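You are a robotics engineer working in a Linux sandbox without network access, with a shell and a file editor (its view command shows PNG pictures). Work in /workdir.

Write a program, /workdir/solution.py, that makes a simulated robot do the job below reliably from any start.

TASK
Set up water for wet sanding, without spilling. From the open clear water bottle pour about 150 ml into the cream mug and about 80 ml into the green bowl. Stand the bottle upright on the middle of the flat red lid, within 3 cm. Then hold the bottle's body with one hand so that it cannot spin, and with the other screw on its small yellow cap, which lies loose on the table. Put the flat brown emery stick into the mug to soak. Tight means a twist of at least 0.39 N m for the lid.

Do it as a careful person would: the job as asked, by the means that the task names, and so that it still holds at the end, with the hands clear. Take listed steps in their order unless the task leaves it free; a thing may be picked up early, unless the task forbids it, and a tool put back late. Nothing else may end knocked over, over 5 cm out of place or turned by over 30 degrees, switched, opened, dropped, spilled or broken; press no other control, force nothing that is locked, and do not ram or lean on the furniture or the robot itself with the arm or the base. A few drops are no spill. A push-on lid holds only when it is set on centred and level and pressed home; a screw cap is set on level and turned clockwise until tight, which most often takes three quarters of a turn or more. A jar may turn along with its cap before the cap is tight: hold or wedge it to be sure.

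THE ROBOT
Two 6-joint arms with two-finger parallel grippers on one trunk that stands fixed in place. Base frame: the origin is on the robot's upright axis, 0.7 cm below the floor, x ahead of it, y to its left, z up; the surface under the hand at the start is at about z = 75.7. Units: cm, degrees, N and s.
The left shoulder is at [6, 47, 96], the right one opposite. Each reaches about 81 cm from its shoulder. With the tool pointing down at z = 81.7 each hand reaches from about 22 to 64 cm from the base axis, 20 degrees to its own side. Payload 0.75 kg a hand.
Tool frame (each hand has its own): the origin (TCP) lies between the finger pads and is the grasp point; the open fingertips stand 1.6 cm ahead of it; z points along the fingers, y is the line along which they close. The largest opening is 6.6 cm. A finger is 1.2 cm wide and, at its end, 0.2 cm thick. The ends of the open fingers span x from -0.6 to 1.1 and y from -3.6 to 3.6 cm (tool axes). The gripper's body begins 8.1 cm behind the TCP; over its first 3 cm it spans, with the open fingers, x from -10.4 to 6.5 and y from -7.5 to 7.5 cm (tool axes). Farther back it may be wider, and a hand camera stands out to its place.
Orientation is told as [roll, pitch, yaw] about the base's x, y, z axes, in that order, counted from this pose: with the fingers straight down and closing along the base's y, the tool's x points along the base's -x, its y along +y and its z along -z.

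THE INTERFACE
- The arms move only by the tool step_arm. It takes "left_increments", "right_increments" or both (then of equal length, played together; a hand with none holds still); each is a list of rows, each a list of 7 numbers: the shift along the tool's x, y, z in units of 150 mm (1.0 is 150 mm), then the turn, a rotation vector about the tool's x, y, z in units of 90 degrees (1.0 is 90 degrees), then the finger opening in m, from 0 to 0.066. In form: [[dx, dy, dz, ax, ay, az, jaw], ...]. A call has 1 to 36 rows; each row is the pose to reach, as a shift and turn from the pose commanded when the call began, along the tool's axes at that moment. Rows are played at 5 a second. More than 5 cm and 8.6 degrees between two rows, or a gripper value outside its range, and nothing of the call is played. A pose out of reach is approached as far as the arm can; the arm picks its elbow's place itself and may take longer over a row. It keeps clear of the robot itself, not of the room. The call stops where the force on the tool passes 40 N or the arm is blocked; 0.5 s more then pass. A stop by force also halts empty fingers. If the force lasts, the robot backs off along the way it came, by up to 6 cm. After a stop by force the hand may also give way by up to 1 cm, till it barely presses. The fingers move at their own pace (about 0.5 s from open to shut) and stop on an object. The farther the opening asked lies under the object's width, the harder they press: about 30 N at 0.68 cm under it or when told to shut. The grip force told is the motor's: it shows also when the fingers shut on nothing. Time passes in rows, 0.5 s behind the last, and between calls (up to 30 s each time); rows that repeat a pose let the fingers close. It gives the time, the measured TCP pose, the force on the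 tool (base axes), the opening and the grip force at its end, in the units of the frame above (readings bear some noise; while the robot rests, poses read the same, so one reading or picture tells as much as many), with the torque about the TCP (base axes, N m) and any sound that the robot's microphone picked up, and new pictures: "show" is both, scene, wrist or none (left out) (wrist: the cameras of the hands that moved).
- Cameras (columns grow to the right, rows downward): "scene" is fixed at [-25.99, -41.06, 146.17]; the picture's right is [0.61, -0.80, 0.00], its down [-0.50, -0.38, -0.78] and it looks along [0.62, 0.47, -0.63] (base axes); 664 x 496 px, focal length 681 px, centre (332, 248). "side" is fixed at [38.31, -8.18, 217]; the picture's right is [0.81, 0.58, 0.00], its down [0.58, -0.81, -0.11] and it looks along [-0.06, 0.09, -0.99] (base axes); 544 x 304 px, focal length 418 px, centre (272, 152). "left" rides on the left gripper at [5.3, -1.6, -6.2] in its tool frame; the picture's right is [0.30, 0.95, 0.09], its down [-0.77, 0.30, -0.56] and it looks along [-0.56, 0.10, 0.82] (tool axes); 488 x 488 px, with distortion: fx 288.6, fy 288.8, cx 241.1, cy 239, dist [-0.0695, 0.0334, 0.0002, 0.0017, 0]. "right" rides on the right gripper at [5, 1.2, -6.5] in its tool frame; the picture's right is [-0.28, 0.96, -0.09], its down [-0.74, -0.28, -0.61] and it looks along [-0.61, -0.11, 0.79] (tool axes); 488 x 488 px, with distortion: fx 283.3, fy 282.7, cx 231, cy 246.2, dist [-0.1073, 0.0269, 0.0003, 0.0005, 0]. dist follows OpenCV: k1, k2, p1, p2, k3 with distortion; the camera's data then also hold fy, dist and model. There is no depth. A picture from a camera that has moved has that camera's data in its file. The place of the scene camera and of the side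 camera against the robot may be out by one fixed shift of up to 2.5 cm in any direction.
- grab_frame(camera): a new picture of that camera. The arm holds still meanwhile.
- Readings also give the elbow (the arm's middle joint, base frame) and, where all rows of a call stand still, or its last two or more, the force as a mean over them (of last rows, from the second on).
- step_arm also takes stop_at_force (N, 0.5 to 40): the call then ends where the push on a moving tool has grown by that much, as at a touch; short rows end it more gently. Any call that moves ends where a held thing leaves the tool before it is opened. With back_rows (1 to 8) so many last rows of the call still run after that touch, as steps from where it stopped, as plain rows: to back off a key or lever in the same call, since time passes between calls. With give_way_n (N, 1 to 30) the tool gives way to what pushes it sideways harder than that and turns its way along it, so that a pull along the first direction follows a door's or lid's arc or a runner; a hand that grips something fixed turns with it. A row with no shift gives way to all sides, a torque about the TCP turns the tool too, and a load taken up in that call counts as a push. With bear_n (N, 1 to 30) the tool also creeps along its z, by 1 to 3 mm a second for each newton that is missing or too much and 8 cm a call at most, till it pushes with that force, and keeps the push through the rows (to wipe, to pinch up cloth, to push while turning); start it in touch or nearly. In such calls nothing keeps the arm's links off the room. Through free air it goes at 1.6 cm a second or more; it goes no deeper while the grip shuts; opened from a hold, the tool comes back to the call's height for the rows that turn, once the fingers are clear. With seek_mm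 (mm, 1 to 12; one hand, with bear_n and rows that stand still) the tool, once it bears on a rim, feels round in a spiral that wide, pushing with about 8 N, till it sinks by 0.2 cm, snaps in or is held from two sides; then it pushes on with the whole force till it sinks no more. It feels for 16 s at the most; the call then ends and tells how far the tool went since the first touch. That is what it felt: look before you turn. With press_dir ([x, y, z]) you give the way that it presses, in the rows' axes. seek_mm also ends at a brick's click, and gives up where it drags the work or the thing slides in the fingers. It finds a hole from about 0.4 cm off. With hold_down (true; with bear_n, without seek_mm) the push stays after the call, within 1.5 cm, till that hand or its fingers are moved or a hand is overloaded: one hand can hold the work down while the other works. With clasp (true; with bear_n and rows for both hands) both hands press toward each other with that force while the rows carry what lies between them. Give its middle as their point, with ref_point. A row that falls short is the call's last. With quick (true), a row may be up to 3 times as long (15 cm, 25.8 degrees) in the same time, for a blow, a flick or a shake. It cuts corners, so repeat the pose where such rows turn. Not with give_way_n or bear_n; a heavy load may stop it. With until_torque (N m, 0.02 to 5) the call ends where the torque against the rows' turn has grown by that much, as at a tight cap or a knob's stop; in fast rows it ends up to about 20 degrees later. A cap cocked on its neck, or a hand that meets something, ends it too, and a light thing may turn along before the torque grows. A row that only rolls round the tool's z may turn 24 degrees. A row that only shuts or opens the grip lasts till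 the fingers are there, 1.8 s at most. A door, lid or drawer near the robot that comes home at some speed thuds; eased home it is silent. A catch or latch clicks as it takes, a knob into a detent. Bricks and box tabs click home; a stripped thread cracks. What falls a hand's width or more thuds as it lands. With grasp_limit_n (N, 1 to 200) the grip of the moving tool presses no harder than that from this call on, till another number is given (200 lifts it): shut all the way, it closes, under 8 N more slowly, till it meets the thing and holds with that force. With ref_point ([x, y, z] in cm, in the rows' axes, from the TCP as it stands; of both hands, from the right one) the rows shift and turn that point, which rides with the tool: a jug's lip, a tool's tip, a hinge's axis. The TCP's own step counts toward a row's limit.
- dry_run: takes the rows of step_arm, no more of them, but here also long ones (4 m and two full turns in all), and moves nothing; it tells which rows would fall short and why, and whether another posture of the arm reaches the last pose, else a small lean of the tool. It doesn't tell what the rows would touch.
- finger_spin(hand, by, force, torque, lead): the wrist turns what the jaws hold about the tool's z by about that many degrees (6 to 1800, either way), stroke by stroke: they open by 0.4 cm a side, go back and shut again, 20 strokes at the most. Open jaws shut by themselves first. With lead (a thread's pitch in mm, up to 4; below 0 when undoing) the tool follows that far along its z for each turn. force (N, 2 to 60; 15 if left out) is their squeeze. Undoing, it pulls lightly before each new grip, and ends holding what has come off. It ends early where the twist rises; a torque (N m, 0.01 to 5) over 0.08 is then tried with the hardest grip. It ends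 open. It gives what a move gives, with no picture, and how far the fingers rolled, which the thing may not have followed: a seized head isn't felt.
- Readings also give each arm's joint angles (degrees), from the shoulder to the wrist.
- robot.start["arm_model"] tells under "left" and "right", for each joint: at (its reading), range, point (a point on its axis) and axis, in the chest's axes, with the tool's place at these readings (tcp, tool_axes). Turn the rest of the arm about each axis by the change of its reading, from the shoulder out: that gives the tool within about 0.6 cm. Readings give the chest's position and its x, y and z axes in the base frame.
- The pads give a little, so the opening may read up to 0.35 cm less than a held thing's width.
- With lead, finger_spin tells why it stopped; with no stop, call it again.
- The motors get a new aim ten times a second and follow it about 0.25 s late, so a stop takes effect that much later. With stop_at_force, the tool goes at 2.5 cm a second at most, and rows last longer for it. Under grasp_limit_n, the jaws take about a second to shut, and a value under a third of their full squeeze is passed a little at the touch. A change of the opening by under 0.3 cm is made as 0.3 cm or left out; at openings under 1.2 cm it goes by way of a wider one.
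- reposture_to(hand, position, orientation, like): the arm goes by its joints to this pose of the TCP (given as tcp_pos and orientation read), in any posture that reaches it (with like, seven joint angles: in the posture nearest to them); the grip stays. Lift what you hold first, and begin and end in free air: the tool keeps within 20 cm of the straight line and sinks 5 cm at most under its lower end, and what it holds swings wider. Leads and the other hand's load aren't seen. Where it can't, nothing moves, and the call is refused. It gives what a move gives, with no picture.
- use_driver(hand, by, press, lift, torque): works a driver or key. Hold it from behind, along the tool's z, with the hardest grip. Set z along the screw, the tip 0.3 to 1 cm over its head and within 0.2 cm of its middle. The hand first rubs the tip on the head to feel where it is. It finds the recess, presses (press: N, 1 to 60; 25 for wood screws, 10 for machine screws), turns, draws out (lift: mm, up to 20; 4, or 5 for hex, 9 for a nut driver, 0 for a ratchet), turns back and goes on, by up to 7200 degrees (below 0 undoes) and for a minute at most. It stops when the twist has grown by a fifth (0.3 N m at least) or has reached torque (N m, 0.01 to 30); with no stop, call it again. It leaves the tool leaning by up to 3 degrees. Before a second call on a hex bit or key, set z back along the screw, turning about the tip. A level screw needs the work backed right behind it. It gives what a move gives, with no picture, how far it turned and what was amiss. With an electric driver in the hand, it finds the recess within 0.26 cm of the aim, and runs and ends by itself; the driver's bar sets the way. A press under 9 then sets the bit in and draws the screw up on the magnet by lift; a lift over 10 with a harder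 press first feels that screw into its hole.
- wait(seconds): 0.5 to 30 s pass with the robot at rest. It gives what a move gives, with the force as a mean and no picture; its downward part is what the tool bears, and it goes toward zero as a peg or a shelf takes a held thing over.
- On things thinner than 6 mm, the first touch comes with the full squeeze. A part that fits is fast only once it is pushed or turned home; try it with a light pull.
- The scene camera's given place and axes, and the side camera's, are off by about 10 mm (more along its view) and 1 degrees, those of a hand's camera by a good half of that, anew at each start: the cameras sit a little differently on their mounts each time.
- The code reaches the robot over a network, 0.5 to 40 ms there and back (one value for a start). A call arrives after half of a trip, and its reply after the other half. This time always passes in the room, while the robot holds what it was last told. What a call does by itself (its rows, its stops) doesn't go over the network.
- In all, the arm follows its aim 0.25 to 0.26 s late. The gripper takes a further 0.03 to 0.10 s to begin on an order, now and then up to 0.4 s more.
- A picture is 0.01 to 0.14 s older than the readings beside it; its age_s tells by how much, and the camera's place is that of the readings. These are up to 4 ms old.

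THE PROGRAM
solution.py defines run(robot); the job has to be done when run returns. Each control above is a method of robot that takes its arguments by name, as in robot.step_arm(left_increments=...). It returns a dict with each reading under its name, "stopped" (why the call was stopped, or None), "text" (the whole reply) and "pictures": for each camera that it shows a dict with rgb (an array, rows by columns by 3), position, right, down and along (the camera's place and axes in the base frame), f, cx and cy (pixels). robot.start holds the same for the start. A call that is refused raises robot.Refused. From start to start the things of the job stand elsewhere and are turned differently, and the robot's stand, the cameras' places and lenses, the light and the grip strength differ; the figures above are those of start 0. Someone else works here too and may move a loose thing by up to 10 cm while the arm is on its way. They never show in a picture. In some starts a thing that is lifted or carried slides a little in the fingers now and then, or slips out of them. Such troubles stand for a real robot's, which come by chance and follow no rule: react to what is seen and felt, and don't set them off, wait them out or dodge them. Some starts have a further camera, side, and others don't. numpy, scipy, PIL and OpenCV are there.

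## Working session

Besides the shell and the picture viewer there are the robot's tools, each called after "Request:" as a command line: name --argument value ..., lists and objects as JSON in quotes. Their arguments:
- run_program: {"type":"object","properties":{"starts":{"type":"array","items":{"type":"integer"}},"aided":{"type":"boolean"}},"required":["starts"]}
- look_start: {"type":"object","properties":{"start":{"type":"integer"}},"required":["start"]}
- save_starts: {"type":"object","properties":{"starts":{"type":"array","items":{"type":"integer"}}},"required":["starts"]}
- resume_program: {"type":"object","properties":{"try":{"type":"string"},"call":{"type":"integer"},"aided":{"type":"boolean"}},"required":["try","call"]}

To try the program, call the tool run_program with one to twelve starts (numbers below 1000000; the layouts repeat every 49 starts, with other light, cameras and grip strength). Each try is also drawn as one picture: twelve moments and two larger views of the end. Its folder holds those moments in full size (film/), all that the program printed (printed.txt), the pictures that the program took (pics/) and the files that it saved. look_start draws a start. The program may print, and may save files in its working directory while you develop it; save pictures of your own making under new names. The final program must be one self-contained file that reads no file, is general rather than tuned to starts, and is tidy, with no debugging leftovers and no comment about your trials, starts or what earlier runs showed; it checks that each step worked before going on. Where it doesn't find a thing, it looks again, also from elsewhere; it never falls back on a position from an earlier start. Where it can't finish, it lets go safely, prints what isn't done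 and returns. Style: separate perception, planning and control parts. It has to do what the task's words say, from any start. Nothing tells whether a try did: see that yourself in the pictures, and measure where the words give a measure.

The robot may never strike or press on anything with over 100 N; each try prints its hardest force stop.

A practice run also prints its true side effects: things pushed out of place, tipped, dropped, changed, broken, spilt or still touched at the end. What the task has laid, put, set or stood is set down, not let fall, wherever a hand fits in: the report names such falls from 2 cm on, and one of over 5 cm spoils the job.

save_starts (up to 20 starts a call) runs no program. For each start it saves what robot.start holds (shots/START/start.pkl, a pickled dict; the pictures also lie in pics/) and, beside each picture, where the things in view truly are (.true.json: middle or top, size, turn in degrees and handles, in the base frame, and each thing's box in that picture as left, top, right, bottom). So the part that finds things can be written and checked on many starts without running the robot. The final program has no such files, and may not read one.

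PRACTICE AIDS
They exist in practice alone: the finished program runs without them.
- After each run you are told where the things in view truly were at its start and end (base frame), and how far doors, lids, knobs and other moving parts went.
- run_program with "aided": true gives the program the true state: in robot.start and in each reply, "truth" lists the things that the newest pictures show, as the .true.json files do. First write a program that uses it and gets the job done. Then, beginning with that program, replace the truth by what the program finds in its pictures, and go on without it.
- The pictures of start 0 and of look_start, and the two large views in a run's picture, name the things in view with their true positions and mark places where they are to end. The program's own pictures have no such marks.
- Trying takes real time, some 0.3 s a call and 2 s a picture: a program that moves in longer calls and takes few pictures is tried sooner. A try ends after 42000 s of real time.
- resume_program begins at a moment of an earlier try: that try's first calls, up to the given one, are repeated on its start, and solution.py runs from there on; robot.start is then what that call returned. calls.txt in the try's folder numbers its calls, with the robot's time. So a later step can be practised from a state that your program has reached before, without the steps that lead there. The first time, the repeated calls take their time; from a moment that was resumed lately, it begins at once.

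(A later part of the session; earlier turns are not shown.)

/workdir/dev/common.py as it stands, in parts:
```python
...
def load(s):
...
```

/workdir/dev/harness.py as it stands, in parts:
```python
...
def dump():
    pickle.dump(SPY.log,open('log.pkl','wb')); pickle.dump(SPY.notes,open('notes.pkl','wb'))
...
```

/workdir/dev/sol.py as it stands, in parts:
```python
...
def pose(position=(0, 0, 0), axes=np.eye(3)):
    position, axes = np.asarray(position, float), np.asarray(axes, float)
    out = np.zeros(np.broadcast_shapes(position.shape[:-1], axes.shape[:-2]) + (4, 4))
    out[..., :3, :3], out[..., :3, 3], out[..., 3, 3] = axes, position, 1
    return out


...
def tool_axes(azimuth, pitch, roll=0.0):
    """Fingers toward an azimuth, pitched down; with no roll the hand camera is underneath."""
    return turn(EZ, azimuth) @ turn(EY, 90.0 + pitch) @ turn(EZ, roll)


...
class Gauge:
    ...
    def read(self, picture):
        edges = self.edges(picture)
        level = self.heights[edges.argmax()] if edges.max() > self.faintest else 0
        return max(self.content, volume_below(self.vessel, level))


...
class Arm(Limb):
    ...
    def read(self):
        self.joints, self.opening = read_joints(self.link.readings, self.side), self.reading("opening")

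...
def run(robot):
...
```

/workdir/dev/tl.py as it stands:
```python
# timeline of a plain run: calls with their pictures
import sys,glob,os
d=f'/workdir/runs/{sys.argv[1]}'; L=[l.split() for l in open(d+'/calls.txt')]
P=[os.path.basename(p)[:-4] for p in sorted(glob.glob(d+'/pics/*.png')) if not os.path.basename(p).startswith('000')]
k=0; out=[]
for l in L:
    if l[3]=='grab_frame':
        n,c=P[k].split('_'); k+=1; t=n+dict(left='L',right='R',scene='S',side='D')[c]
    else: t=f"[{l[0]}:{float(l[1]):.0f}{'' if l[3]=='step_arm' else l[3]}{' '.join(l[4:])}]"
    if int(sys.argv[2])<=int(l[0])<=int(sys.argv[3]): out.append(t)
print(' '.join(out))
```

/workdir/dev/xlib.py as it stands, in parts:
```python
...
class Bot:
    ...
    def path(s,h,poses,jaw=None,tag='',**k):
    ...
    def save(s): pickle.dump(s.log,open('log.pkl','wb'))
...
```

```bash
cd /workdir; python3 dev/tl.py 037_start458 236 264; sed -n 14,92p runs/037_start458/printed.txt | cut -c1-260
```

```text
[236:288] 264L [238:289] 266L [240:292] [241:294wait] 269L 270L 271L [245:299] [246:304] 275R 276S 277D [250:308] 279L 280S 281D [254:312] [255:314] [256:317] [257:320] [258:321] [259:324] [260:326] 290R 291S 292D [264:329]
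[24 t=80]  r travel([ 10.  -35.  115.  -17.1  40.  -41.9]) -> None dq=[0.2 0.  0.1 0.1 0.3 0.2] q=[ 10. -35. 115. -17.  40. -42.] F=[8.4, 2.3, 8.0] jaw=6.6 0.1 
[26 t=80]  survey() -> None lid [-0.1 -0.3 -1. ] le10ri9sc10si10; bowl [-0.1 -0.2  0.1] ri10sc10si9; mug [-0.  -0.3  0.1] le7sc7si6; cap [-0.1 -0.3  0. ] le10ri8sc9si10; bottle [-0.1 -0.1  0.1] sc6; stick [-0.  -0.3  0.1] le8ri7sc10si9 cpu 7.9
[26 t=80]  make_room()
[26 t=80]  pour(mug)
[26 t=80]   bring(bottle, ., mug)
[26 t=80]    take(bottle, .)
[26 t=80]     pick_up(bottle, Plan(5.0 left #0 [ 60.  44.  97.  74. -61. -39.]))
[26 t=80]      reach(left, bottle, Plan(5.0 left #0 [ 60.  44.  97.  74. -61. -39.]), 6.60)
[27 t=95]      l travel([ 67.6  31.  104.8  82.6 -64.7 -46. ]) -> None dq=[ 0.  -0.  -0.1  0.2 -0.2 -0.2] q=[ 68.  31. 105.  83. -65. -46.] F=[-0.4, -1.1, 4.8] jaw=6.6 0.1 
[30 t=95]       glance(left, bottle) -> True lid [-0.1 -0.3 -1. ] ri9sc9si8; bowl [-0.1 -0.2  0.1] ri10sc9si7; mug [-0.  -0.3  0.1] sc7si6; cap [-0.1 -0.3  0. ] ri8sc8si5; bottle [ 0.  -0.   0.1] le8sc8; stick [-0.  -0.3  0.1] ri7sc10si10; slack [ 0.01  0.02 -
[31 t=97]      l line([47.9  8.9 92.2]) -> None err=[-0.03 -0.1  -0.05] [-0.1  0.  -0.2] q=[ 60.  35.  98.  79. -59. -49.] F=[-6.6, 10.3, 4.5] jaw=6.6 0.0 
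[32 t=97]       glance(left, bottle) -> True lid [-0.1 -0.3 -1. ] ri9sc9si8; bowl [-0.1 -0.2  0.1] ri10sc9si7; mug [-0.  -0.3  0.1] sc7si6; cap [-0.1 -0.3  0. ] ri8sc8si5; bottle [-0.1 -0.   0. ] le7; stick [-0.  -0.3  0.1] ri7sc10si10; slack [-0.02 -0.   -0.0
[33 t=99]      l line([47.8  8.9 92.1]) -> None err=[ 0.05 -0.05 -0.06] [-0.   0.3  0. ] q=[ 60.  35.  98.  79. -59. -49.] F=[-0.6, 3.7, 4.6] jaw=6.6 0.0 
[34 t=103]      l line([47.8  8.9 85.1]) -> None err=[0.08 0.13 0.07] [ 0.  -0.2  0.1] q=[ 60.  44.  97.  74. -61. -39.] F=[-6.1, 10.3, 7.7] jaw=6.6 0.2 
[34 t=103]      reach(left, bottle, Plan(5.0 left #0 [ 60.  44.  97.  74. -61. -39.]), 6.60) -> True  
[35 t=104]      l set_jaw(0, 5) -> None q=[ 60.  44.  97.  74. -61. -40.] F=[-5.1, 8.9, 5.5] jaw=5.54 17.8 
[35 t=104]      grasp(left, bottle) -> None grip [ 0.11  0.   10.14] 
[36 t=107]     l line([47.9  8.9 92.3]) -> None err=[-0.14 -0.   -0.04] [-0.3  0.4 -0.1] q=[ 60.  34.  98.  79. -59. -49.] F=[1.5, -1.2, -13.2] jaw=5.51 17.6 
[36 t=107]    take(bottle, .) -> (left,Plan(4.7 left #446 [  7.  23. 148. -10. -74. -97.]))  cpu 2.1
[37 t=114]   l travel([ -3.3  20.  143.8 -33.2 -60.2 -45.7]) -> None dq=[ 0.2 -0.5 -0.5 -0.3  1.   0.4] q=[ -3.  20. 143. -34. -59. -45.] F=[3.9, -2.3, 5.0] jaw=5.51 18.1 
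[40 t=114]    glance(left, mug) -> False lid [-0.1 -0.3 -1. ] ri9sc10si10; bowl [-0.1 -0.2  0.1] ri10sc10si9; mug [-0.  -0.3  0.1] sc6si6; cap [-0.1 -0.3  0. ] ri8sc9si10; bottle [ -0.1 -31.6  -3.1] ; stick [-0.  -0.3  0.1] ri7sc10si9; slack [0. 0. 0. 0. 0. 0.
[40 t=114]    find(mug)
[41 t=121]    r travel([57.7 43.8 63.4 48.8 24.6 88.7]) -> None dq=[-0.1  0.   0.1 -0.  -0.1 -0.6] q=[58. 44. 64. 49. 24. 88.] F=[-10.3, -17.5, 1.7] jaw=6.6 0.0 
[44 t=121]    find(mug) -> None lid [-0.1 -0.3 -1. ] ; bowl [-0.1 -0.2  0.1] ; mug [-0.  -0.3  0.1] ri8sc6si6; cap [-0.1 -0.3  0. ] ; bottle [ -0.1 -31.6  -3.2] ; stick [-0.  -0.3  0.1]  
[44 t=121]   bring(bottle, ., mug) -> (left,Plan(4.7 left #446 [  7.  23. 148. -10. -74. -97.]))  cpu 2.8
[45 t=124]  r travel([57.4 35.2 64.7 39.7 30.4 98.8]) -> None dq=[-0.   0.3  0.1  0.4  0.  -0.8] q=[57. 36. 65. 40. 30. 98.] F=[12.1, 18.9, -2.4] jaw=6.6 0.1 
[46 t=125]  l line([47.7 40.6 87.5]) -> None err=[0.06 0.09 0.04] [ 0.2 -0.2  0.1] q=[ -4.  21. 143. -36. -62. -45.] F=[3.9, -1.8, 4.5] jaw=5.51 17.3 
[47 t=125]   glance(right, mug) -> True lid [-0.1 -0.3 -1. ] ; bowl [-0.1 -0.2  0.1] ; mug [ 0.  -0.4  0.2] ri8; cap [-0.1 -0.3  0. ] ; bottle [  0.2 -31.7  -2.8] ; stick [-0.  -0.3  0.1] ; slack [-0.01 -0.01  0.01  0.02 -0.04 -0.01] 
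[52 t=127]   l line([47.8 40.5 87.5], [47.7 40.3 87.1], [47.6 40.2 86.8], [47.5 40.  86.4], [47.4 39.8 86.1], [47.3 39.6 85.7], [47.2 39.4 85.4], [47.2 39.4 85.2]) -> None err=[-0.04  0.11  0.  ] [-0.3 -0.   0.3] q=[  1.  28. 145. -24. -70. -65.] F=[4.7, 1.4, 
[145 t=174]   tip(left, ., .) -> None 66:0 67:0 68:0 70:0 71:0 72:0 73:0 74:0 75:0 75:0 76:0 76:0 77:0 77:0 78:0 78:0 79:0 79:0 80:0 80:0 81:0 81:0 82:0 82:0 82:0 83:0 83:31 84:0 84:23 85:20 85:17 86:30 86:39 86:45 87:51 87:60 88:67 88:77 89:85 89:97 90:104 90
[149 t=176]  pour(mug) -> None POURED 145 cpu 7.6
[149 t=176]  pour(bowl)
[149 t=176]   bring(bottle, ., bowl)
[149 t=176]    take(bottle, .)
[149 t=176]     set_down(left, Plan(3.2 left #29 [ 43.  41. 105. -38. -49.  20.]))
[150 t=186]     r travel([ 10.  -35.  115.   40.1  30.4  98. ]) -> None dq=[ 0.  -0.3  0.1 -1.2  0.5  1.4] q=[ 10. -35. 115.  39.  31.  99.] F=[9.2, 0.3, 7.4] jaw=6.6 0.2 
[152 t=194]     l travel([ 43.4  31.1 106.3 -44.2 -42.2  28.3]) -> None dq=[ 0.1 -0.6  0.5  0.   0.3 -0.1] q=[ 44.  30. 107. -44. -42.  28.] F=[-8.5, 10.8, 3.3] jaw=5.49 18.7 
[153 t=197]     l line([42.9  0.8 86.5]) -> None err=[ 0.04 -0.1   0.28] [ 0.  -0.3 -0.1] q=[ 43.  39. 105. -39. -48.  21.] F=[-9.4, 7.6, 7.2] jaw=5.49 18.4 
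[154 t=198]     l line([42.9  0.8 86.5]) -> None err=[-0.03 -0.08  0.1 ] [-0.4 -0.2 -0.1] q=[ 43.  40. 106. -39. -48.  21.] F=[3.0, -1.2, 1.1] jaw=5.49 19.0 
[155 t=201]     l line([42.9  0.8 84.5]) -> None err=[ 0.03 -0.22  0.93] [-0.9 -0.3 -0.2] q=[ 43.  42. 105. -38. -50.  20.] F=[-7.0, 6.1, 10.9] jaw=5.46 18.9 
[155 t=201]      let_go(left)
[156 t=203]      l set_jaw(6.60) -> None q=[ 43.  42. 105. -38. -50.  20.] F=[1.1, -0.5, -1.0] jaw=6.55 0.1 
[157 t=207]      l line([42.9  0.7 92.3]) -> None err=[-0.17 -0.05 -0.83] [ 0.7  0.8 -0.2] q=[ 44.  32. 106. -44. -43.  28.] F=[8.8, -7.5, -10.7] jaw=6.55 0.0 
[158 t=209]      l line([40.8  6.4 92.2]) -> None err=[ 0.09  0.04 -0.07] [-0.2  0.2 -0.1] q=[ 39.  26. 119. -45. -50.  25.] F=[9.5, -9.2, -9.7] jaw=6.55 0.0 
[158 t=209]     pick_up(bottle, Plan(2.9 right #0 [ 42.  42. 101. -34. -42.  25.]))
[159 t=215]     l travel([ 10.  -35.  115.  -45.2 -40.   24.8]) -> None dq=[-1.3 -0.7  0.5 -0.3 -0.3  1. ] q=[  9. -36. 116. -46. -40.  26.] F=[1.4, -1.9, -5.9] jaw=6.55 0.1 
[159 t=215]      reach(right, bottle, Plan(2.9 right #0 [ 42.  42. 101. -34. -42.  25.]), 6.60)
[160 t=221]      r travel([ 37.9  25.6 115.1 -40.9 -42.3  30.3]) -> None dq=[-0.2 -0.1 -0.5 -0.8  0.3  0.4] q=[ 38.  26. 115. -42. -42.  31.] F=[-8.2, -6.4, 5.7] jaw=6.6 0.2 
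[163 t=221]       glance(right, bottle) -> True lid [-0.1 -0.3 -1. ] sc6si9; bowl [-0.1 -0.2  0.1] sc10si8; mug [ 0.  -0.4  0.2] ri5sc7si6; cap [-0.  -0.3  0.1] sc8si10; bottle [ 0.  -0.1  0.1] ri9sc10si5; stick [-0.  -0.3  0.1] sc8si6; slack [ 0.02  0.02 -0.0
[164 t=223]      r line([42.8  0.6 92.2]) -> None err=[ 0.21 -0.1   0.12] [-0.2 -0.3 -0.3] q=[ 42.  32. 102. -41. -35.  34.] F=[-9.8, -9.2, 3.6] jaw=6.6 0.2 
[165 t=223]       glance(right, bottle) -> True lid [-0.1 -0.3 -0.9] sc6si9; bowl [-0.1 -0.2  0.1] sc10si8; mug [ 0.  -0.4  0.2] sc7si6; cap [-0.  -0.3  0.1] sc8si10; bottle [ 0.2 -0.1  0.1] ri9; stick [-0.  -0.3  0.1] sc8si6; slack [ 0.01  0.    0.   -0.   -0
[166 t=225]      r line([43.   0.6 92.2]) -> None err=[-0.06  0.02 -0.04] [-0.1 -0.1  0.1] q=[ 42.  32. 102. -41. -36.  34.] F=[-8.6, -7.7, 4.2] jaw=6.6 0.1 
[167 t=229]      r line([43.   0.6 85.2]) -> None err=[-0.06  0.26  0.16] [0.6 0.4 0. ] q=[ 42.  42. 101. -34. -42.  26.] F=[-8.8, -7.7, 6.7] jaw=6.6 0.1 
[168 t=230]      r line([43.   0.6 85.2]) -> None err=[-0.08  0.04 -0.18] [-0.2  0.1 -0.2] q=[ 42.  42. 101. -33. -42.  25.] F=[10.1, 7.8, -9.5] jaw=6.6 0.1 
[168 t=230]      reach(right, bottle, Plan(2.9 right #0 [ 42.  42. 101. -34. -42.  25.]), 6.60) -> True  
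[169 t=232]      r set_jaw(0, 5) -> None q=[ 42.  42. 101. -33. -42.  25.] F=[6.6, 5.6, -2.0] jaw=5.43 16.4 
[169 t=232]      grasp(right, bottle) -> None grip [0.01 0.   9.83] 
[170 t=235]     r line([42.9  0.6 92.1]) -> None err=[ 0.04 -0.15  0.5 ] [ 0.  -0.7  0. ] q=[ 42.  31. 102. -41. -35.  34.] F=[6.5, 6.8, -11.1] jaw=5.3 18.3 
[170 t=235]    take(bottle, .) -> (right,Plan(2.4 right #202 [  40.   39.  106.   60.  -49. -134.]))  cpu 5.3
[171 t=242]   r travel([ 29.5  30.5 112.   30.7 -28.3 -75.7]) -> None dq=[ 0.1  0.6 -0.2 -0.6  0.2  1.2] q=[ 30.  31. 112.  30. -28. -74.] F=[1.7, 0.9, 3.1] jaw=5.3 18.1 
[174 t=242]    glance(right, bowl) -> False lid [-0.1 -0.3 -0.9] sc10si10; bowl [-0.1 -0.2  0.1] sc8si8; mug [ 0.  -0.3  0.2] sc7si6; cap [-0.  -0.3  0.1] sc9si10; bottle [-13.   23.4  -0.6] ; stick [-0.  -0.3  0.1] sc7si10; slack [0. 0. 0. 0. 0. 0.] 
[174 t=242]    find(bowl)
[175 t=248]    l travel([44.3 28.  81.1 36.8 36.5 91.9]) -> None dq=[ 0.3 -0.3 -0.4 -0.5  0.2 -0.2] q=[45. 28. 81. 36. 37. 92.] F=[-10.8, 11.3, 0.3] jaw=6.55 0.2 
[178 t=248]    find(bowl) -> None lid [-0.1 -0.3 -1. ] ; bowl [-0.1 -0.2  0.1] le8sc9si9; mug [ 0.  -0.3  0.1] ; cap [-0.  -0.3  0. ] ; bottle [-13.   23.4  -0.6] ; stick [-0.  -0.3  0.1]  
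[178 t=248]    take(bottle, .)
[178 t=248]    take(bottle, .) -> (right,Plan(2.3 right #202 [  43.   39.  105.   63.  -50. -135.]))  
[179 t=254]   l travel([ 10.  -35.  115.   36.3  36.7  91.7]) -> None dq=[ 0.7  0.3  0.2 -0.8 -0.1  0.5] q=[ 11. -35. 115.  36.  37.  92.] F=[9.9, -3.2, 7.0] jaw=6.55 0.1 
[180 t=255]   r travel([ 32.4  28.5 112.8  36.  -28.2 -79.9]) -> None dq=[-0.1 -0.4 -0.1  1.   0.3 -0.6] q=[ 32.  28. 113.  37. -28. -80.] F=[12.5, 5.6, -10.9] jaw=5.3 18.4 
[183 t=255]    glance(right, bowl) -> False lid [-0.1 -0.3 -1. ] sc10si10; bowl [-0.1 -0.2  0.1] sc8si8; mug [ 0.  -0.3  0.1] sc7si6; cap [-0.  -0.3  0. ] sc9si10; bottle [-11.9  22.1  -2.6] ; stick [ 0.  -0.3  0.1] sc8si10; slack [0. 0. 0. 0. 0. 0.] 
[183 t=255]    find(bowl)
[184 t=260]    l travel([44.3 27.9 81.2 36.9 36.4 91.7]) -> None dq=[ 0.  -0.1 -0.6  0.  -0.4  0.2] q=[44. 28. 81. 37. 36. 92.] F=[-13.7, 11.1, -1.1] jaw=6.55 0.0 
[187 t=260]    find(bowl) -> None lid [-0.1 -0.3 -1. ] ; bowl [-0.1 -0.2  0.1] le9sc8si8; mug [ 0.  -0.3  0.1] ; cap [-0.  -0.3  0. ] ; bottle [-11.9  22.1  -2.6] ; stick [-0.  -0.3  0.1]  
[187 t=260]   bring(bottle, ., bowl) -> (right,Plan(2.3 right #202 [  43.   39.  105.   63.  -50. -135.]))  cpu 7.6
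[188 t=263]  l travel([ 38.7  35.4  81.6  66.3  31.4 108.4]) -> None dq=[-0.1 -0.3 -0.  -0.5  0.1  0.1] q=[ 39.  35.  82.  66.  32. 108.] F=[1.7, -0.8, 4.5] jaw=6.55 0.0 
[189 t=265]  r line([ 54.4 -20.6  87.8]) -> None err=[-0.02  0.07  0.07] [ 0.  -0.2  0.2] q=[ 33.  28. 113.  41. -28. -84.] F=[11.8, 6.4, -10.6] jaw=5.3 18.3 
[190 t=265]   glance(left, bowl) -> True lid [-0.  -0.3 -1. ] le8; bowl [-0.1 -0.3  0.1] le9; mug [ 0.  -0.3  0.1] ; cap [-0.  -0.3  0. ] ; bottle [-11.5  22.4  -2.5] ; stick [ 0.  -0.3  0.1] ; slack [-0.01  0.02  0.    0.03 -0.01  0.  ] 
[195 t=268]   r line([ 54.5 -20.7  87.8], [ 54.4 -20.4  86.9], [ 54.3 -20.1  86. ], [ 54.1 -19.8  85.1], [ 54.  -19.3  84.1], [ 53.8 -18.8  83.1], [ 53.7 -18.7  83.3], [ 53.7 -18.6  83.7]) -> None err=[-0.07 -0.   -0.25] [-0.1  0.2  0.1] q=[  42.   40.  107.  
[240 t=292]   tip(right, ., .) -> None 88:0 89:0 89:0 90:0 90:0 90:0 91:0 91:0 92:0 92:0 93:23 93:27 94:32 94:39 94:52 94:49 95:62 95:58 95:68 95:71 95:74 95:77 
[244 t=294]  pour(bowl) -> None POURED 80 cpu 11.2
```

```bash
cd /workdir; python3 - <<'E'
import pickle,numpy as np
np.set_printoptions(suppress=True,precision=2,linewidth=200)
L=pickle.load(open('runs/037_start458/log.pkl','rb'))
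for i,(n,k,o) in enumerate(L):
    if i in range(160,196) or i in range(240,295):
        for t in o.get('truth') or []:
            if t['name']=='water bottle': print(i,n,k.get('camera'),{a:b for a,b in t.items() if a in('centre','tilt','foot_top_z','yaw')},o.get('right_tcp_pos'))
E
python3 - <<'E'
from PIL import Image
import glob
d='/workdir/runs/037_start458/pics/'
fs=['275_right','290_right']
im=Image.new('RGB',(976,488))
for i,f in enumerate(fs): im.paste(Image.open(d+f+'.png'),(488*i,0))
im.save('/tmp/a.png')
E
```

```text
160 step_arm None {'centre': [42.8, 0.7, 85.7], 'yaw': -81.0, 'tilt': 0, 'foot_top_z': [75.1, 96.4]} [43.87, -6.52, 92.53]
161 grab_frame right {'centre': [42.8, 0.7, 85.7], 'yaw': -81.0, 'tilt': 0, 'foot_top_z': [75.1, 96.4]} None
162 grab_frame scene {'centre': [42.8, 0.7, 85.7], 'yaw': -81.0, 'tilt': 0, 'foot_top_z': [75.1, 96.4]} None
163 grab_frame side {'centre': [42.8, 0.7, 85.7], 'yaw': -81.0, 'tilt': 0, 'foot_top_z': [75.1, 96.4]} None
164 step_arm None {'centre': [42.8, 0.7, 85.7], 'yaw': -81.0, 'tilt': 0, 'foot_top_z': [75.1, 96.4]} [45.67, -0.96, 92.51]
165 grab_frame right {'centre': [42.8, 0.7, 85.7], 'yaw': -81.0, 'tilt': 0, 'foot_top_z': [75.1, 96.4]} None
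166 step_arm None {'centre': [42.8, 0.7, 85.7], 'yaw': -81.0, 'tilt': 0, 'foot_top_z': [75.1, 96.4]} [45.59, -0.88, 92.45]
167 step_arm None {'centre': [42.8, 0.7, 85.7], 'yaw': -81.0, 'tilt': 0, 'foot_top_z': [75.1, 96.4]} [45.62, -0.66, 85.45]
168 step_arm None {'centre': [42.8, 0.7, 85.7], 'yaw': -81.0, 'tilt': 0, 'foot_top_z': [75.1, 96.4]} [45.6, -0.91, 85.12]
169 step_arm None {'centre': [42.9, 0.7, 85.7], 'yaw': -81.0, 'tilt': 0, 'foot_top_z': [75.1, 96.4]} [45.64, -0.94, 85.12]
170 step_arm None {'centre': [42.8, 0.3, 91.0], 'yaw': -84.0, 'tilt': 3, 'foot_top_z': [80.1, 101.8]} [45.55, -1.01, 92.76]
171 step_arm None {'centre': [56.0, -22.8, 85.4], 'yaw': -128.0, 'tilt': 56, 'foot_top_z': [75.8, 95.1]} [56.88, -23.53, 85.58]
172 grab_frame right {'centre': [56.0, -22.8, 85.4], 'yaw': -128.0, 'tilt': 56, 'foot_top_z': [75.8, 95.1]} None
173 grab_frame scene {'centre': [56.0, -22.8, 85.4], 'yaw': -128.0, 'tilt': 56, 'foot_top_z': [75.8, 95.1]} None
174 grab_frame side {'centre': [56.0, -22.8, 85.4], 'yaw': -128.0, 'tilt': 56, 'foot_top_z': [75.8, 95.1]} None
175 step_arm None {'centre': [56.0, -22.8, 85.4], 'yaw': -128.0, 'tilt': 56, 'foot_top_z': [75.8, 95.1]} [56.88, -23.55, 85.57]
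176 grab_frame left {'centre': [56.0, -22.8, 85.4], 'yaw': -128.0, 'tilt': 56, 'foot_top_z': [75.8, 95.1]} None
177 grab_frame scene {'centre': [56.0, -22.8, 85.4], 'yaw': -128.0, 'tilt': 56, 'foot_top_z': [75.8, 95.1]} None
178 grab_frame side {'centre': [56.0, -22.8, 85.4], 'yaw': -128.0, 'tilt': 56, 'foot_top_z': [75.8, 95.1]} None
179 step_arm None {'centre': [56.0, -22.8, 85.4], 'yaw': -128.0, 'tilt': 56, 'foot_top_z': [75.8, 95.1]} [56.88, -23.55, 85.57]
180 step_arm None {'centre': [54.9, -21.5, 87.4], 'yaw': -129.0, 'tilt': 57, 'foot_top_z': [77.8, 96.9]} [55.74, -22.2, 87.49]
181 grab_frame right {'centre': [54.9, -21.5, 87.4], 'yaw': -129.0, 'tilt': 57, 'foot_top_z': [77.8, 96.9]} None
182 grab_frame scene {'centre': [54.9, -21.5, 87.4], 'yaw': -129.0, 'tilt': 57, 'foot_top_z': [77.8, 96.9]} None
183 grab_frame side {'centre': [54.9, -21.5, 87.4], 'yaw': -129.0, 'tilt': 57, 'foot_top_z': [77.8, 96.9]} None
184 step_arm None {'centre': [54.9, -21.5, 87.4], 'yaw': -129.0, 'tilt': 57, 'foot_top_z': [77.8, 96.9]} [55.73, -22.19, 87.49]
185 grab_frame left {'centre': [54.9, -21.5, 87.4], 'yaw': -129.0, 'tilt': 57, 'foot_top_z': [77.8, 96.9]} None
186 grab_frame scene {'centre': [54.9, -21.5, 87.4], 'yaw': -129.0, 'tilt': 57, 'foot_top_z': [77.8, 96.9]} None
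187 grab_frame side {'centre': [54.9, -21.5, 87.4], 'yaw': -129.0, 'tilt': 57, 'foot_top_z': [77.8, 96.9]} None
188 step_arm None {'centre': [54.9, -21.5, 87.4], 'yaw': -129.0, 'tilt': 57, 'foot_top_z': [77.8, 96.9]} [55.73, -22.19, 87.49]
189 step_arm None {'centre': [54.5, -21.8, 87.2], 'yaw': -130.0, 'tilt': 58, 'foot_top_z': [77.7, 96.6]} [55.28, -22.44, 87.21]
190 grab_frame left {'centre': [54.5, -21.8, 87.2], 'yaw': -130.0, 'tilt': 58, 'foot_top_z': [77.7, 96.6]} None
191 grab_frame left {'centre': [54.5, -21.8, 87.2], 'yaw': -130.0, 'tilt': 58, 'foot_top_z': [77.7, 96.6]} None
192 grab_frame left {'centre': [54.5, -21.8, 87.2], 'yaw': -130.0, 'tilt': 58, 'foot_top_z': [77.7, 96.6]} None
193 grab_frame left {'centre': [54.5, -21.8, 87.2], 'yaw': -130.0, 'tilt': 58, 'foot_top_z': [77.7, 96.6]} None
194 grab_frame left {'centre': [54.5, -21.8, 87.2], 'yaw': -130.0, 'tilt': 58, 'foot_top_z': [77.7, 96.6]} None
195 step_arm None {'centre': [53.7, -20.0, 83.5], 'yaw': -156.0, 'tilt': 88, 'foot_top_z': [78.5, 88.4]} [54.45, -20.66, 82.52]
240 step_arm None {'centre': [54.2, -22.0, 87.6], 'yaw': -130.0, 'tilt': 57, 'foot_top_z': [78.0, 97.2]} [55.26, -22.4, 87.56]
241 wait None {'centre': [54.2, -22.0, 87.6], 'yaw': -130.0, 'tilt': 57, 'foot_top_z': [78.0, 97.2]} [55.26, -22.41, 87.56]
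242 grab_frame left {'centre': [54.2, -22.0, 87.6], 'yaw': -130.0, 'tilt': 57, 'foot_top_z': [78.0, 97.2]} None
243 grab_frame left {'centre': [54.2, -22.0, 87.6], 'yaw': -130.0, 'tilt': 57, 'foot_top_z': [78.0, 97.2]} None
244 grab_frame left {'centre': [54.2, -22.0, 87.6], 'yaw': -130.0, 'tilt': 57, 'foot_top_z': [78.0, 97.2]} None
245 step_arm None {'centre': [54.2, -22.0, 87.6], 'yaw': -130.0, 'tilt': 57, 'foot_top_z': [78.0, 97.2]} [55.26, -22.41, 87.56]
246 step_arm None {'centre': [26.6, -7.8, 92.4], 'yaw': -103.0, 'tilt': 5, 'foot_top_z': [81.5, 103.3]} [29.12, -8.68, 93.51]
247 grab_frame right {'centre': [26.6, -7.8, 92.4], 'yaw': -103.0, 'tilt': 5, 'foot_top_z': [81.5, 103.3]} None
248 grab_frame scene {'centre': [26.6, -7.8, 92.4], 'yaw': -103.0, 'tilt': 5, 'foot_top_z': [81.5, 103.3]} None
249 grab_frame side {'centre': [26.6, -7.8, 92.4], 'yaw': -103.0, 'tilt': 5, 'foot_top_z': [81.5, 103.3]} None
250 step_arm None {'centre': [26.6, -7.8, 92.4], 'yaw': -103.0, 'tilt': 5, 'foot_top_z': [81.4, 103.3]} [29.1, -8.68, 93.49]
251 grab_frame left {'centre': [26.6, -7.8, 92.4], 'yaw': -103.0, 'tilt': 5, 'foot_top_z': [81.4, 103.3]} None
252 grab_frame scene {'centre': [26.6, -7.8, 92.4], 'yaw': -103.0, 'tilt': 5, 'foot_top_z': [81.4, 103.3]} None
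253 grab_frame side {'centre': [26.6, -7.8, 92.4], 'yaw': -103.0, 'tilt': 5, 'foot_top_z': [81.4, 103.3]} None
254 step_arm None {'centre': [26.6, -7.8, 92.4], 'yaw': -103.0, 'tilt': 5, 'foot_top_z': [81.4, 103.3]} [29.09, -8.68, 93.49]
255 step_arm None {'centre': [30.3, -3.1, 92.7], 'yaw': -103.0, 'tilt': 5, 'foot_top_z': [81.7, 103.6]} [32.78, -3.95, 93.85]
256 step_arm None {'centre': [29.7, -4.0, 88.7], 'yaw': -103.0, 'tilt': 4, 'foot_top_z': [77.7, 99.6]} [32.38, -4.96, 89.81]
257 step_arm None {'centre': [29.7, -3.6, 88.2], 'yaw': -103.0, 'tilt': 4, 'foot_top_z': [77.4, 99.1]} [32.5, -4.57, 89.38]
258 step_arm None {'centre': [30.4, -3.2, 88.2], 'yaw': -103.0, 'tilt': 7, 'foot_top_z': [77.2, 99.3]} [32.47, -4.86, 87.95]
259 step_arm None {'centre': [30.4, -3.3, 88.2], 'yaw': -103.0, 'tilt': 7, 'foot_top_z': [77.2, 99.3]} [32.09, -4.69, 94.19]
260 step_arm None {'centre': [30.4, -3.3, 88.2], 'yaw': -103.0, 'tilt': 7, 'foot_top_z': [77.2, 99.3]} [28.58, -9.48, 94.44]
261 grab_frame right {'centre': [30.4, -3.3, 88.2], 'yaw': -103.0, 'tilt': 7, 'foot_top_z': [77.2, 99.3]} None
262 grab_frame scene {'centre': [30.4, -3.3, 88.2], 'yaw': -103.0, 'tilt': 7, 'foot_top_z': [77.2, 99.3]} None
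263 grab_frame side {'centre': [30.4, -3.3, 88.2], 'yaw': -103.0, 'tilt': 7, 'foot_top_z': [77.2, 99.3]} None
264 step_arm None {'centre': [30.4, -3.3, 88.2], 'yaw': -103.0, 'tilt': 7, 'foot_top_z': [77.2, 99.3]} [30.62, -10.12, 94.47]
265 grab_frame right {'centre': [30.4, -3.3, 88.2], 'yaw': -103.0, 'tilt': 7, 'foot_top_z': [77.2, 99.3]} None
266 grab_frame scene {'centre': [30.4, -3.3, 88.2], 'yaw': -103.0, 'tilt': 7, 'foot_top_z': [77.2, 99.3]} None
267 grab_frame side {'centre': [30.4, -3.3, 88.2], 'yaw': -103.0, 'tilt': 7, 'foot_top_z': [77.2, 99.3]} None
268 step_arm None {'centre': [30.4, -3.3, 88.2], 'yaw': -103.0, 'tilt': 7, 'foot_top_z': [77.2, 99.3]} [33.66, -4.63, 94.22]
269 grab_frame right {'centre': [30.4, -3.3, 88.2], 'yaw': -103.0, 'tilt': 7, 'foot_top_z': [77.2, 99.3]} None
270 step_arm None {'centre': [30.4, -3.3, 88.2], 'yaw': -103.0, 'tilt': 7, 'foot_top_z': [77.2, 99.3]} [33.89, -4.72, 94.21]
271 step_arm None {'centre': [30.9, -4.0, 88.2], 'yaw': -103.0, 'tilt': 10, 'foot_top_z': [77.1, 99.3]} [34.04, -4.78, 87.52]
272 step_arm None {'centre': [30.9, -4.1, 88.2], 'yaw': -103.0, 'tilt': 10, 'foot_top_z': [77.1, 99.4]} [34.02, -4.86, 87.3]
273 step_arm None {'centre': [31.0, -4.2, 88.2], 'yaw': -104.0, 'tilt': 7, 'foot_top_z': [77.3, 99.2]} [34.05, -4.87, 87.3]
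274 step_arm None {'centre': [31.0, -4.3, 95.6], 'yaw': -104.0, 'tilt': 3, 'foot_top_z': [84.8, 106.4]} [33.83, -4.81, 94.77]
275 step_arm None {'centre': [28.4, -8.1, 94.9], 'yaw': -100.0, 'tilt': 4, 'foot_top_z': [84.1, 105.8]} [31.26, -8.54, 94.21]
276 grab_frame right {'centre': [28.4, -8.1, 94.9], 'yaw': -100.0, 'tilt': 4, 'foot_top_z': [84.1, 105.8]} None
277 grab_frame scene {'centre': [28.4, -8.1, 94.9], 'yaw': -100.0, 'tilt': 4, 'foot_top_z': [84.1, 105.8]} None
278 grab_frame side {'centre': [28.4, -8.1, 94.9], 'yaw': -100.0, 'tilt': 4, 'foot_top_z': [84.1, 105.8]} None
279 step_arm None {'centre': [28.4, -8.1, 94.9], 'yaw': -100.0, 'tilt': 3, 'foot_top_z': [84.1, 105.8]} [31.26, -8.55, 94.21]
280 grab_frame left {'centre': [28.4, -8.1, 94.9], 'yaw': -100.0, 'tilt': 3, 'foot_top_z': [84.1, 105.8]} None
281 grab_frame scene {'centre': [28.4, -8.1, 94.9], 'yaw': -100.0, 'tilt': 3, 'foot_top_z': [84.1, 105.8]} None
282 grab_frame side {'centre': [28.4, -8.1, 94.9], 'yaw': -100.0, 'tilt': 3, 'foot_top_z': [84.1, 105.8]} None
283 step_arm None {'centre': [28.4, -8.1, 94.9], 'yaw': -100.0, 'tilt': 3, 'foot_top_z': [84.1, 105.8]} [31.26, -8.55, 94.21]
284 step_arm None {'centre': [31.2, -2.9, 94.6], 'yaw': -100.0, 'tilt': 4, 'foot_top_z': [83.7, 105.5]} [34.11, -3.35, 93.86]
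285 step_arm None {'centre': [31.4, -1.7, 89.0], 'yaw': -100.0, 'tilt': 3, 'foot_top_z': [78.2, 99.9]} [34.45, -2.24, 88.22]
286 step_arm None {'centre': [31.4, -1.3, 88.2], 'yaw': -101.0, 'tilt': 4, 'foot_top_z': [77.2, 99.1]} [34.47, -1.86, 87.29]
287 step_arm None {'centre': [31.3, -2.0, 88.1], 'yaw': -101.0, 'tilt': 1, 'foot_top_z': [77.4, 98.8]} [34.4, -1.99, 86.49]
288 step_arm None {'centre': [31.3, -2.0, 88.1], 'yaw': -101.0, 'tilt': 1, 'foot_top_z': [77.4, 98.8]} [34.1, -1.89, 94.03]
289 step_arm None {'centre': [31.3, -2.0, 88.1], 'yaw': -101.0, 'tilt': 1, 'foot_top_z': [77.4, 98.8]} [31.47, -7.29, 94.29]
290 grab_frame right {'centre': [31.3, -2.0, 88.1], 'yaw': -101.0, 'tilt': 1, 'foot_top_z': [77.4, 98.8]} None
291 grab_frame scene {'centre': [31.3, -2.0, 88.1], 'yaw': -101.0, 'tilt': 1, 'foot_top_z': [77.4, 98.8]} None
292 grab_frame side {'centre': [31.3, -2.0, 88.1], 'yaw': -101.0, 'tilt': 1, 'foot_top_z': [77.4, 98.8]} None
293 step_arm None {'centre': [31.3, -2.0, 88.1], 'yaw': -101.0, 'tilt': 1, 'foot_top_z': [77.4, 98.8]} [35.38, -41.79, 144.32]
294 step_arm None {'centre': [31.3, -2.0, 88.1], 'yaw': -101.0, 'tilt': 1, 'foot_top_z': [77.4, 98.8]} [35.38, -41.8, 144.33]
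```

View /tmp/a.png

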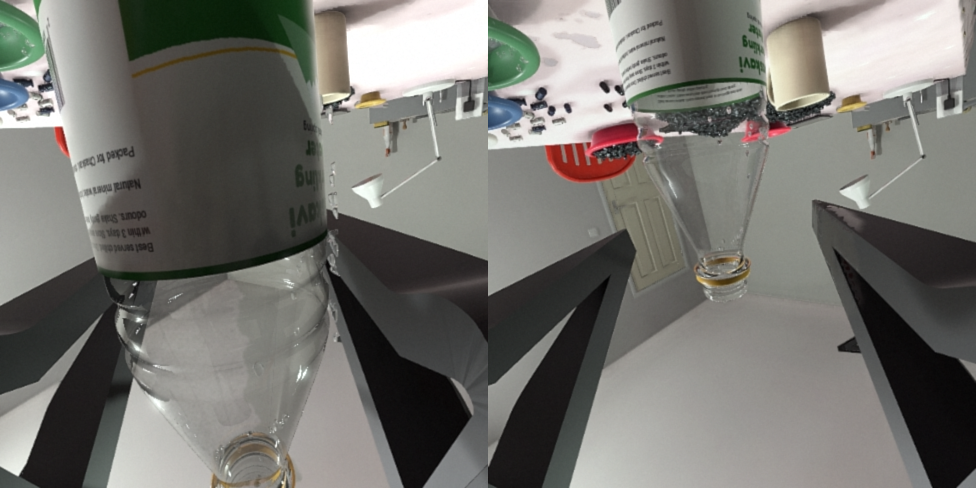

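```bash
cd /workdir; ls -t dev/*.py | head -40; grep -l "bottle_in_hand" dev/*.py | grep -v "sol"; ls runs/*/notes.pkl | wc -l; ls runs/*/notes.pkl | cut -d/ -f2 | tr '\n' ' '; grep -n "BOTTLE_MARKS" -B12 -A6 src/20_pictures.py | sed -n 1,50p; df -h . | tail -1
```

```text
dev/sol.py
dev/none.py
dev/w8.py
dev/w7.py
dev/w6.py
dev/sol035.py
dev/w5.py
dev/w4.py
dev/w3.py
dev/w2.py
dev/w1.py
dev/mock.py
dev/tl2.py
dev/tl.py
dev/sol034.py
dev/v7.py
dev/v6.py
dev/v5.py
dev/v4.py
dev/v3.py
dev/v2.py
dev/v1.py
dev/sol032.py
dev/ends.py
dev/sol031.py
dev/solx.py
dev/g4.py
dev/sol030.py
dev/harness.py
dev/k4.py
dev/k3.py
dev/sol029.py
dev/f9.py
dev/k2.py
dev/k1.py
dev/sol028.py
dev/f8.py
dev/q4.py
dev/f7.py
dev/g3.py
80
012_start0 012_start1 012_start10 012_start7 013_start0 013_start1 013_start10 013_start7 014_start0 014_start1 014_start10 014_start16 015_start1 015_start10 015_start16 016_start16 017_start52 017_start62 017_start68 017_start77 018_start51 018_start58 018_start64 018_start95 019_start100 019_start103 019_start104 019_start106 019_start109 019_start117 019_start119 019_start136 020_start107 020_start108 020_start110 020_start115 020_start122 020_start143 020_start144 020_start149 020_start152 020_start153 020_start158 020_start168 023_start143 024_start143 025_start143 026_start143 027_start152 028_start1 028_start2 028_start4 028_start6 029_start16 029_start3 029_start5 029_start6 030_start159 030_start192 030_start193 030_start201 030_start202 030_start207 030_start217 030_start219 031_start294 031_start295 031_start297 031_start298 031_start301 031_start307 031_start308 031_start309 031_start310 031_start312 031_start314 031_start316 037_start442 037_start446 037_start458 304-                    guess = frame @ pose(EX * along)
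305-                    if all(norm(guess[:3] - other[:3]) > 0.7 for other in guesses):
306-                        guesses.append(guess)
307-    found = [Sighting(picture, shape, guess, picture.pixels_for(2, guess)) for guess in guesses[:30]]
308-    return [sighting for sighting in found if sighting.good]
309-
310-
311-def arc(radius, height, half_angle, count):
312-    return turn(EZ, np.linspace(-half_angle, half_angle, count)) @ [-radius, 0, height]
313-
314-
315-# Points on the label's two green borders and on the neck ring, then points just beside them.
316:BOTTLE_MARKS = np.vstack([arc(2.9, 6.15, 55, 14), arc(2.9, 11.55, 55, 22), arc(1.6, 19.85, 95, 14),
317-                          arc(2.9, 5.95, 55, 14), arc(2.9, 11.33, 55, 22), arc(1.95, 19.85, 95, 14)])
318-
319-
320-def bottle_in_hand(picture, expected):
321-    """The frame of the bottle, which may have slid or tipped between the fingers, and how clearly it shows."""
322-    def frames(changes):
323-        return expected @ pose(10 * EZ) @ small_pose(changes) @ pose(-10 * EZ)
324-
325-    def votes(changes):
326:        pixels = picture.project(carry(frames(changes), BOTTLE_MARKS))
327-        on, beside = np.split(np.where(picture.shows(pixels), sample(picture.tint("print"), pixels), np.nan), 2, axis=1)
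328-        return np.nan_to_num(on - beside).mean(axis=1) - changes**2 @ [0.04, 0.1, 0.002, 0.002, 0.0004, 0]
329-
330-    def best_from(depth):
331-        changes = np.column_stack(combinations(depth, 0, np.arange(-4, 3, 0.12), 0, np.arange(-12, 13, 1.5), 0))
332-        for size in (1, 1, 0.6, 0.6, 0.3, 0.3, 0.15, 0):
/dev/vda        252G   17G   65G  21% /
```

```bash
cd /workdir; sed -n 1,130p src/20_pictures.py; sed -n '/def develop/,/def /p' src/30_world.py; sed -n '/def mount/,/def /p' src/30_world.py; head -30 dev/w8.py
```

```text
# ---------------------------------------------------------------- perception: single pictures

FINGER_EDGES = np.array([[[1.535, 1.731, -2.0], [0.787, 0.216, 1.6]],
                         [[0.45, 0.0, 1.646], [-0.45, 0.0, 1.646]],
                         [[-0.228, 0.0, 1.6], [-1.501, 0.345, -2.0]]])
FINGER_CORNERS = np.array([[0.8, 0.22, 1.65], [0.8, 0, 1.65], [-0.6, 0, 1.65],
                           [-2.6, 0.6, -5], [-2.6, 3, -4], [1.6, 1.9, -2.4]])

# Each tint is 1 on its thing and 0 around it; r, g and b are logarithms, counted from the cloth's colour.
TINTS = {
    "red": lambda r, g, b: ramp(r - g, 0, 0.8) * ramp(g - b, 0.5, 0.3),
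    "green": lambda r, g, b: ramp(g - np.maximum(r, b - 0.05), 0, 0.3),
    "yellow": lambda r, g, b: ramp(g - b, 0, 0.8) * ramp(r - g, -0.25, -0.1),
    "pale yellow": lambda r, g, b: ramp(g - b, 0, 0.4) * ramp(r - g, -0.25, -0.1),
    "cream": lambda r, g, b: ramp(g - b, 0, 0.15),
    "shaded cream": lambda r, g, b: ramp(g - b, 0, 0.12) * (0.6 + 1.2 * ramp(g, 0.3, -0.9)),
    "tan": lambda r, g, b: ramp(r - b, 0.1, 0.45) * ramp(g - b, 0.05, 0.25),
    "brown": lambda r, g, b: 2 * ramp(b + 2 * (b - g), -0.2, -2),
    "print": lambda r, g, b: ramp(g - np.minimum(r, b), 0.05, 0.3),
    "black": lambda r, g, b: ramp(g, 0, -1.6),
}


class Picture:
    """A picture with its lens and the best known pose of its camera."""

    def __init__(self, source, data, readings, cloth=None):
        self.source, self.rgb = source, np.ascontiguousarray(data["rgb"], np.uint8)
        self.size = np.array(self.rgb.shape[1::-1])
        self.focal = np.array([data["f"], data.get("fy", data["f"])])
        self.centre = np.array([data["cx"], data["cy"]])
        self.distortion = np.array(data.get("dist", np.zeros(5)), float)
        axes = np.array([data["right"], data["down"], data["along"]]).T
        self.frame = pose(data["position"], Rotation.from_matrix(axes).as_matrix())
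        self.hidden = np.zeros(self.rgb.shape[:2], np.uint8)
        self.joints = read_joints(readings, source) if source in MIRROR else np.zeros(6)
        self.jaw = readings.get(source + "_opening")
        self.cloth = self.bright_colour()
        if cloth is not None:
            self.cloth = cloth * self.cloth.mean() / cloth.mean()
        self.tints = {}

    def bright_colour(self):
        pixels = self.rgb[::2, ::2].reshape(-1, 3)
        dimmest = pixels.min(axis=1)
        bright = pixels[dimmest >= np.percentile(dimmest, 75)]
        unclipped = bright[bright.max(axis=1) < 250]
        return np.median(unclipped if len(unclipped) > 800 else bright, axis=0) + 1

    def logarithms(self):
        smooth = cv2.GaussianBlur(self.rgb.astype(np.float32), (0, 0), 0.7)
        return np.moveaxis(np.log(smooth / np.float32(self.cloth) + 0.08), 2, 0)

    def tint(self, colour):
        if colour not in self.tints:
            self.tints[colour] = TINTS[colour](*self.logarithms())
        return self.tints[colour]

    def project(self, points):
        """Pixels of points; those far outside the view are kept just off the picture."""
        local = (points - self.frame[:3, 3]) @ self.frame[:3, :3]
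        depth = np.maximum(local[..., 2], norm(local[..., :2], axis=-1) / 1.9 + 1e-6)
        x, y = local[..., 0] / depth, local[..., 1] / depth
        k1, k2, p1, p2, k3 = self.distortion
        r = x * x + y * y
        gain = 1 + r * (k1 + r * (k2 + r * k3))
        bent = [x * gain + 2 * p1 * x * y + p2 * (r + 2 * x * x), y * gain + 2 * p2 * x * y + p1 * (r + 2 * y * y)]
        return np.stack(bent, axis=-1) * self.focal + self.centre

    def on_plane(self, pixels, height):
        """Where the rays of the pixels meet a level plane; very far off if they do not."""
        lens = np.array([[self.focal[0], 0, self.centre[0]], [0, self.focal[1], self.centre[1]], [0, 0, 1]])
        flat = cv2.undistortPoints(np.asarray(pixels, float).reshape(-1, 1, 2), lens, self.distortion)[:, 0]
        rays = np.c_[flat, np.ones(len(flat))] @ self.frame[:3, :3].T
        length = (height - self.frame[2, 3]) / (rays[:, 2:] + 1e-9)
        return self.frame[:3, 3] + rays * np.where(length > 0, length, 1e4)

    def scale(self, point):
        """Pixels per centimetre at a point."""
        return self.focal[0] / norm(point - self.frame[:3, 3])

    def pixels_for(self, length, frame):
        return int(np.clip(length * self.scale(frame[:3, 3]), 4, 36))

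    def shows(self, pixels):
        inside = ((pixels >= 3) & (pixels < self.size - 3)).all(axis=-1)
        column, row = np.moveaxis(np.clip(pixels, 0, self.size - 1).astype(int), -1, 0)
        return inside & (self.hidden[row, column] == 0)

    def hide(self, points, border=4):
        corners = cv2.convexHull(self.project(points).astype(np.int32))
        cv2.fillConvexPoly(self.hidden, corners, 1)
        cv2.polylines(self.hidden, [corners], True, 1, 2 * border)


def read_joints(readings, side):
    return np.delete(np.array(readings[side + "_joint angles"], float), 2)


def read_tool(readings, side):
    axes = Rotation.from_euler("xyz", readings[side + "_orientation"], degrees=True).as_matrix()
    return pose(readings[side + "_tcp_pos"], axes @ TOOL_DOWN)


def sample(image, pixels):
    column, row = np.moveaxis(pixels.astype(np.float32), -1, 0)
    return cv2.remap(image, column, row, cv2.INTER_LINEAR, borderMode=cv2.BORDER_REPLICATE).astype(float)


def slopes(image, pixels, normals, reach, blur):
    """How fast an image changes on short lines through the pixels, scaled to the height of a step."""
    steps = np.arange(-reach - 2, reach + 2.1, 0.5)
    values = sample(image, pixels[:, None] + steps[:, None] * normals[:, None])
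    return steps[4:-4], ndimage.gaussian_filter1d(values, 2 * blur, axis=1, order=1)[:, 4:-4] * 5 * blur


def peaks(steps, values):
    k = np.clip(values.argmax(axis=1), 1, len(steps) - 2)
    before, top, after = (values[np.arange(len(k)), k + i] for i in (-1, 0, 1))
    part = (before - after) / (2 * np.minimum(before - 2 * top + after, -1e-9))
    return steps[k] + np.clip(part, -1, 1) * (steps[1] - steps[0]), top


def silhouette(picture, frame, body, count):
    """Points on the outline of a convex body, and the outward directions there in the picture."""
    pixels = picture.project(carry(frame, body))
    first = cv2.convexHull(pixels.astype(np.float32), returnPoints=False)[:, 0]
    second = np.roll(first, -1)
    sides = pixels[second] - pixels[first]
    lengths = norm(sides, axis=1) + 1e-9
    def develop(self, source, data, readings):
        """Turn a camera's reply into a picture that knows its pose and what its fingers hide."""
        picture = Picture(source, data, readings, self.cloths.get(source))
        holder = read_tool(readings, source) if source in MIRROR else np.eye(4)
        self.mounts.setdefault(source, inv(holder) @ picture.frame)
        self.newest[source] = picture
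        holder = self.holders([picture], np.zeros((1, 6)))[0]
        picture.frame = holder @ self.mount(source)
        if source in MIRROR:
            if not self.cloths:
                holder = picture.frame @ self.find_fingers(picture, holder).in_camera
            for sign in (1, -1):
                picture.hide(carry(holder, (FINGER_CORNERS + EY * picture.jaw / 2) * [1, sign, 1]))
        return picture

    def find_fingers(self, picture, tool):
    def mount(self, source):
        return self.mounts[source] @ small_pose(self.errors[self.SOURCES.index(source), 12:])

    def holders(self, pictures, slack):
import glob,os,pickle,numpy as np,cv2,sys
import sol as S
from common import sheet,lab
ims=[]
for key in sys.argv[1:]:
    f=glob.glob(f'/tmp/pours/*_{key}-bowl*.pkl')[0]; P,foot=pickle.load(open(f,'rb'))
    G=S.Gauge('bowl',foot,P[:1],0); G.faintest=.055; R=[G.read(p) for p in P]; k=next(i for i,r in enumerate(R) if r>3)
    print(key,k,len(P),np.round(R[k:]).astype(int))
    for i in range(k-4,k+4): ims.append(lab(cv2.resize(P[i].rgb,(200,200)),f'{key} {R[i]:.0f}'))
sheet(ims,8,'/tmp/a.png')
```

```bash
cd /workdir/dev; cat > x1.py <<'E'
import glob,pickle,numpy as np,os,re
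import sol as S
out=[]
for f in sorted(glob.glob('/workdir/runs/*/notes.pkl')):
    d=os.path.dirname(f); run=os.path.basename(d)
    if int(run[:3])<17: continue
    try: N=pickle.load(open(f,'rb')); L=pickle.load(open(d+'/log.pkl','rb'))
    except Exception as e: print(run,'no log'); continue
    G={}
    txt=open(d+'/printed.txt').read().split('\n')
    pitch={}
    for l in txt:
        m=re.match(r'\[(\d+) t=\d+\]\s+pick_up\(bottle, Plan\([\d.]+ (\w+) #(\d+)',l)
        if m: pitch[int(m[1])]=(15,24)[int(m[3])%2]
        m=re.match(r'\[(\d+) t=\d+\]\s+grasp\((\w+), bottle\).*grip \[(.*)\]',l)
        if m: G[int(m[1])]=np.array(m[3].split(),float)
    done=set()
    for k,n in N:
        if 'grips' not in n: break
        for side,(load,grip) in n['grips'].items():
            if load!='bottle': continue
            idx=[i for i in range(max(k-2,0),k+1) if L[i][0]=='grab_frame' and L[i][1]['camera']==side]
            if not idx or idx[-1] in done: continue
            i=idx[-1]; done.add(i)
            T=[t for j in range(i,k+1) for t in (L[j][2].get('truth') or []) if t['name']=='water bottle']
            if not T: continue
            rd=next(L[j][2] for j in range(i,-1,-1) if 'left_tcp_pos' in L[j][2])
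            data=L[i][2]['pictures'][side]
            g0=[v for kk,v in G.items() if kk<=i]; p0=[v for kk,v in pitch.items() if kk<=i]
            if not g0 or not p0: continue
            out.append(dict(run=run,i=i,side=side,data=data,rd={a:b for a,b in rd.items() if a not in('pictures','truth','text')},cloth=n['cloths'].get(side),frame=n['frames'][side],tool=n['tools'][side],grip=grip,true=T[0],first=S.pose(g0[-1],S.tool_axes(0,p0[-1])),since=max(kk for kk in G if kk<=i)))
    del L
print(len(out)); pickle.dump(out,open('/tmp/inhand.pkl','wb'))
E
time python3 x1.py
```

```text
53
real	0m21.423s
user	0m1.559s
sys	0m2.499s
```

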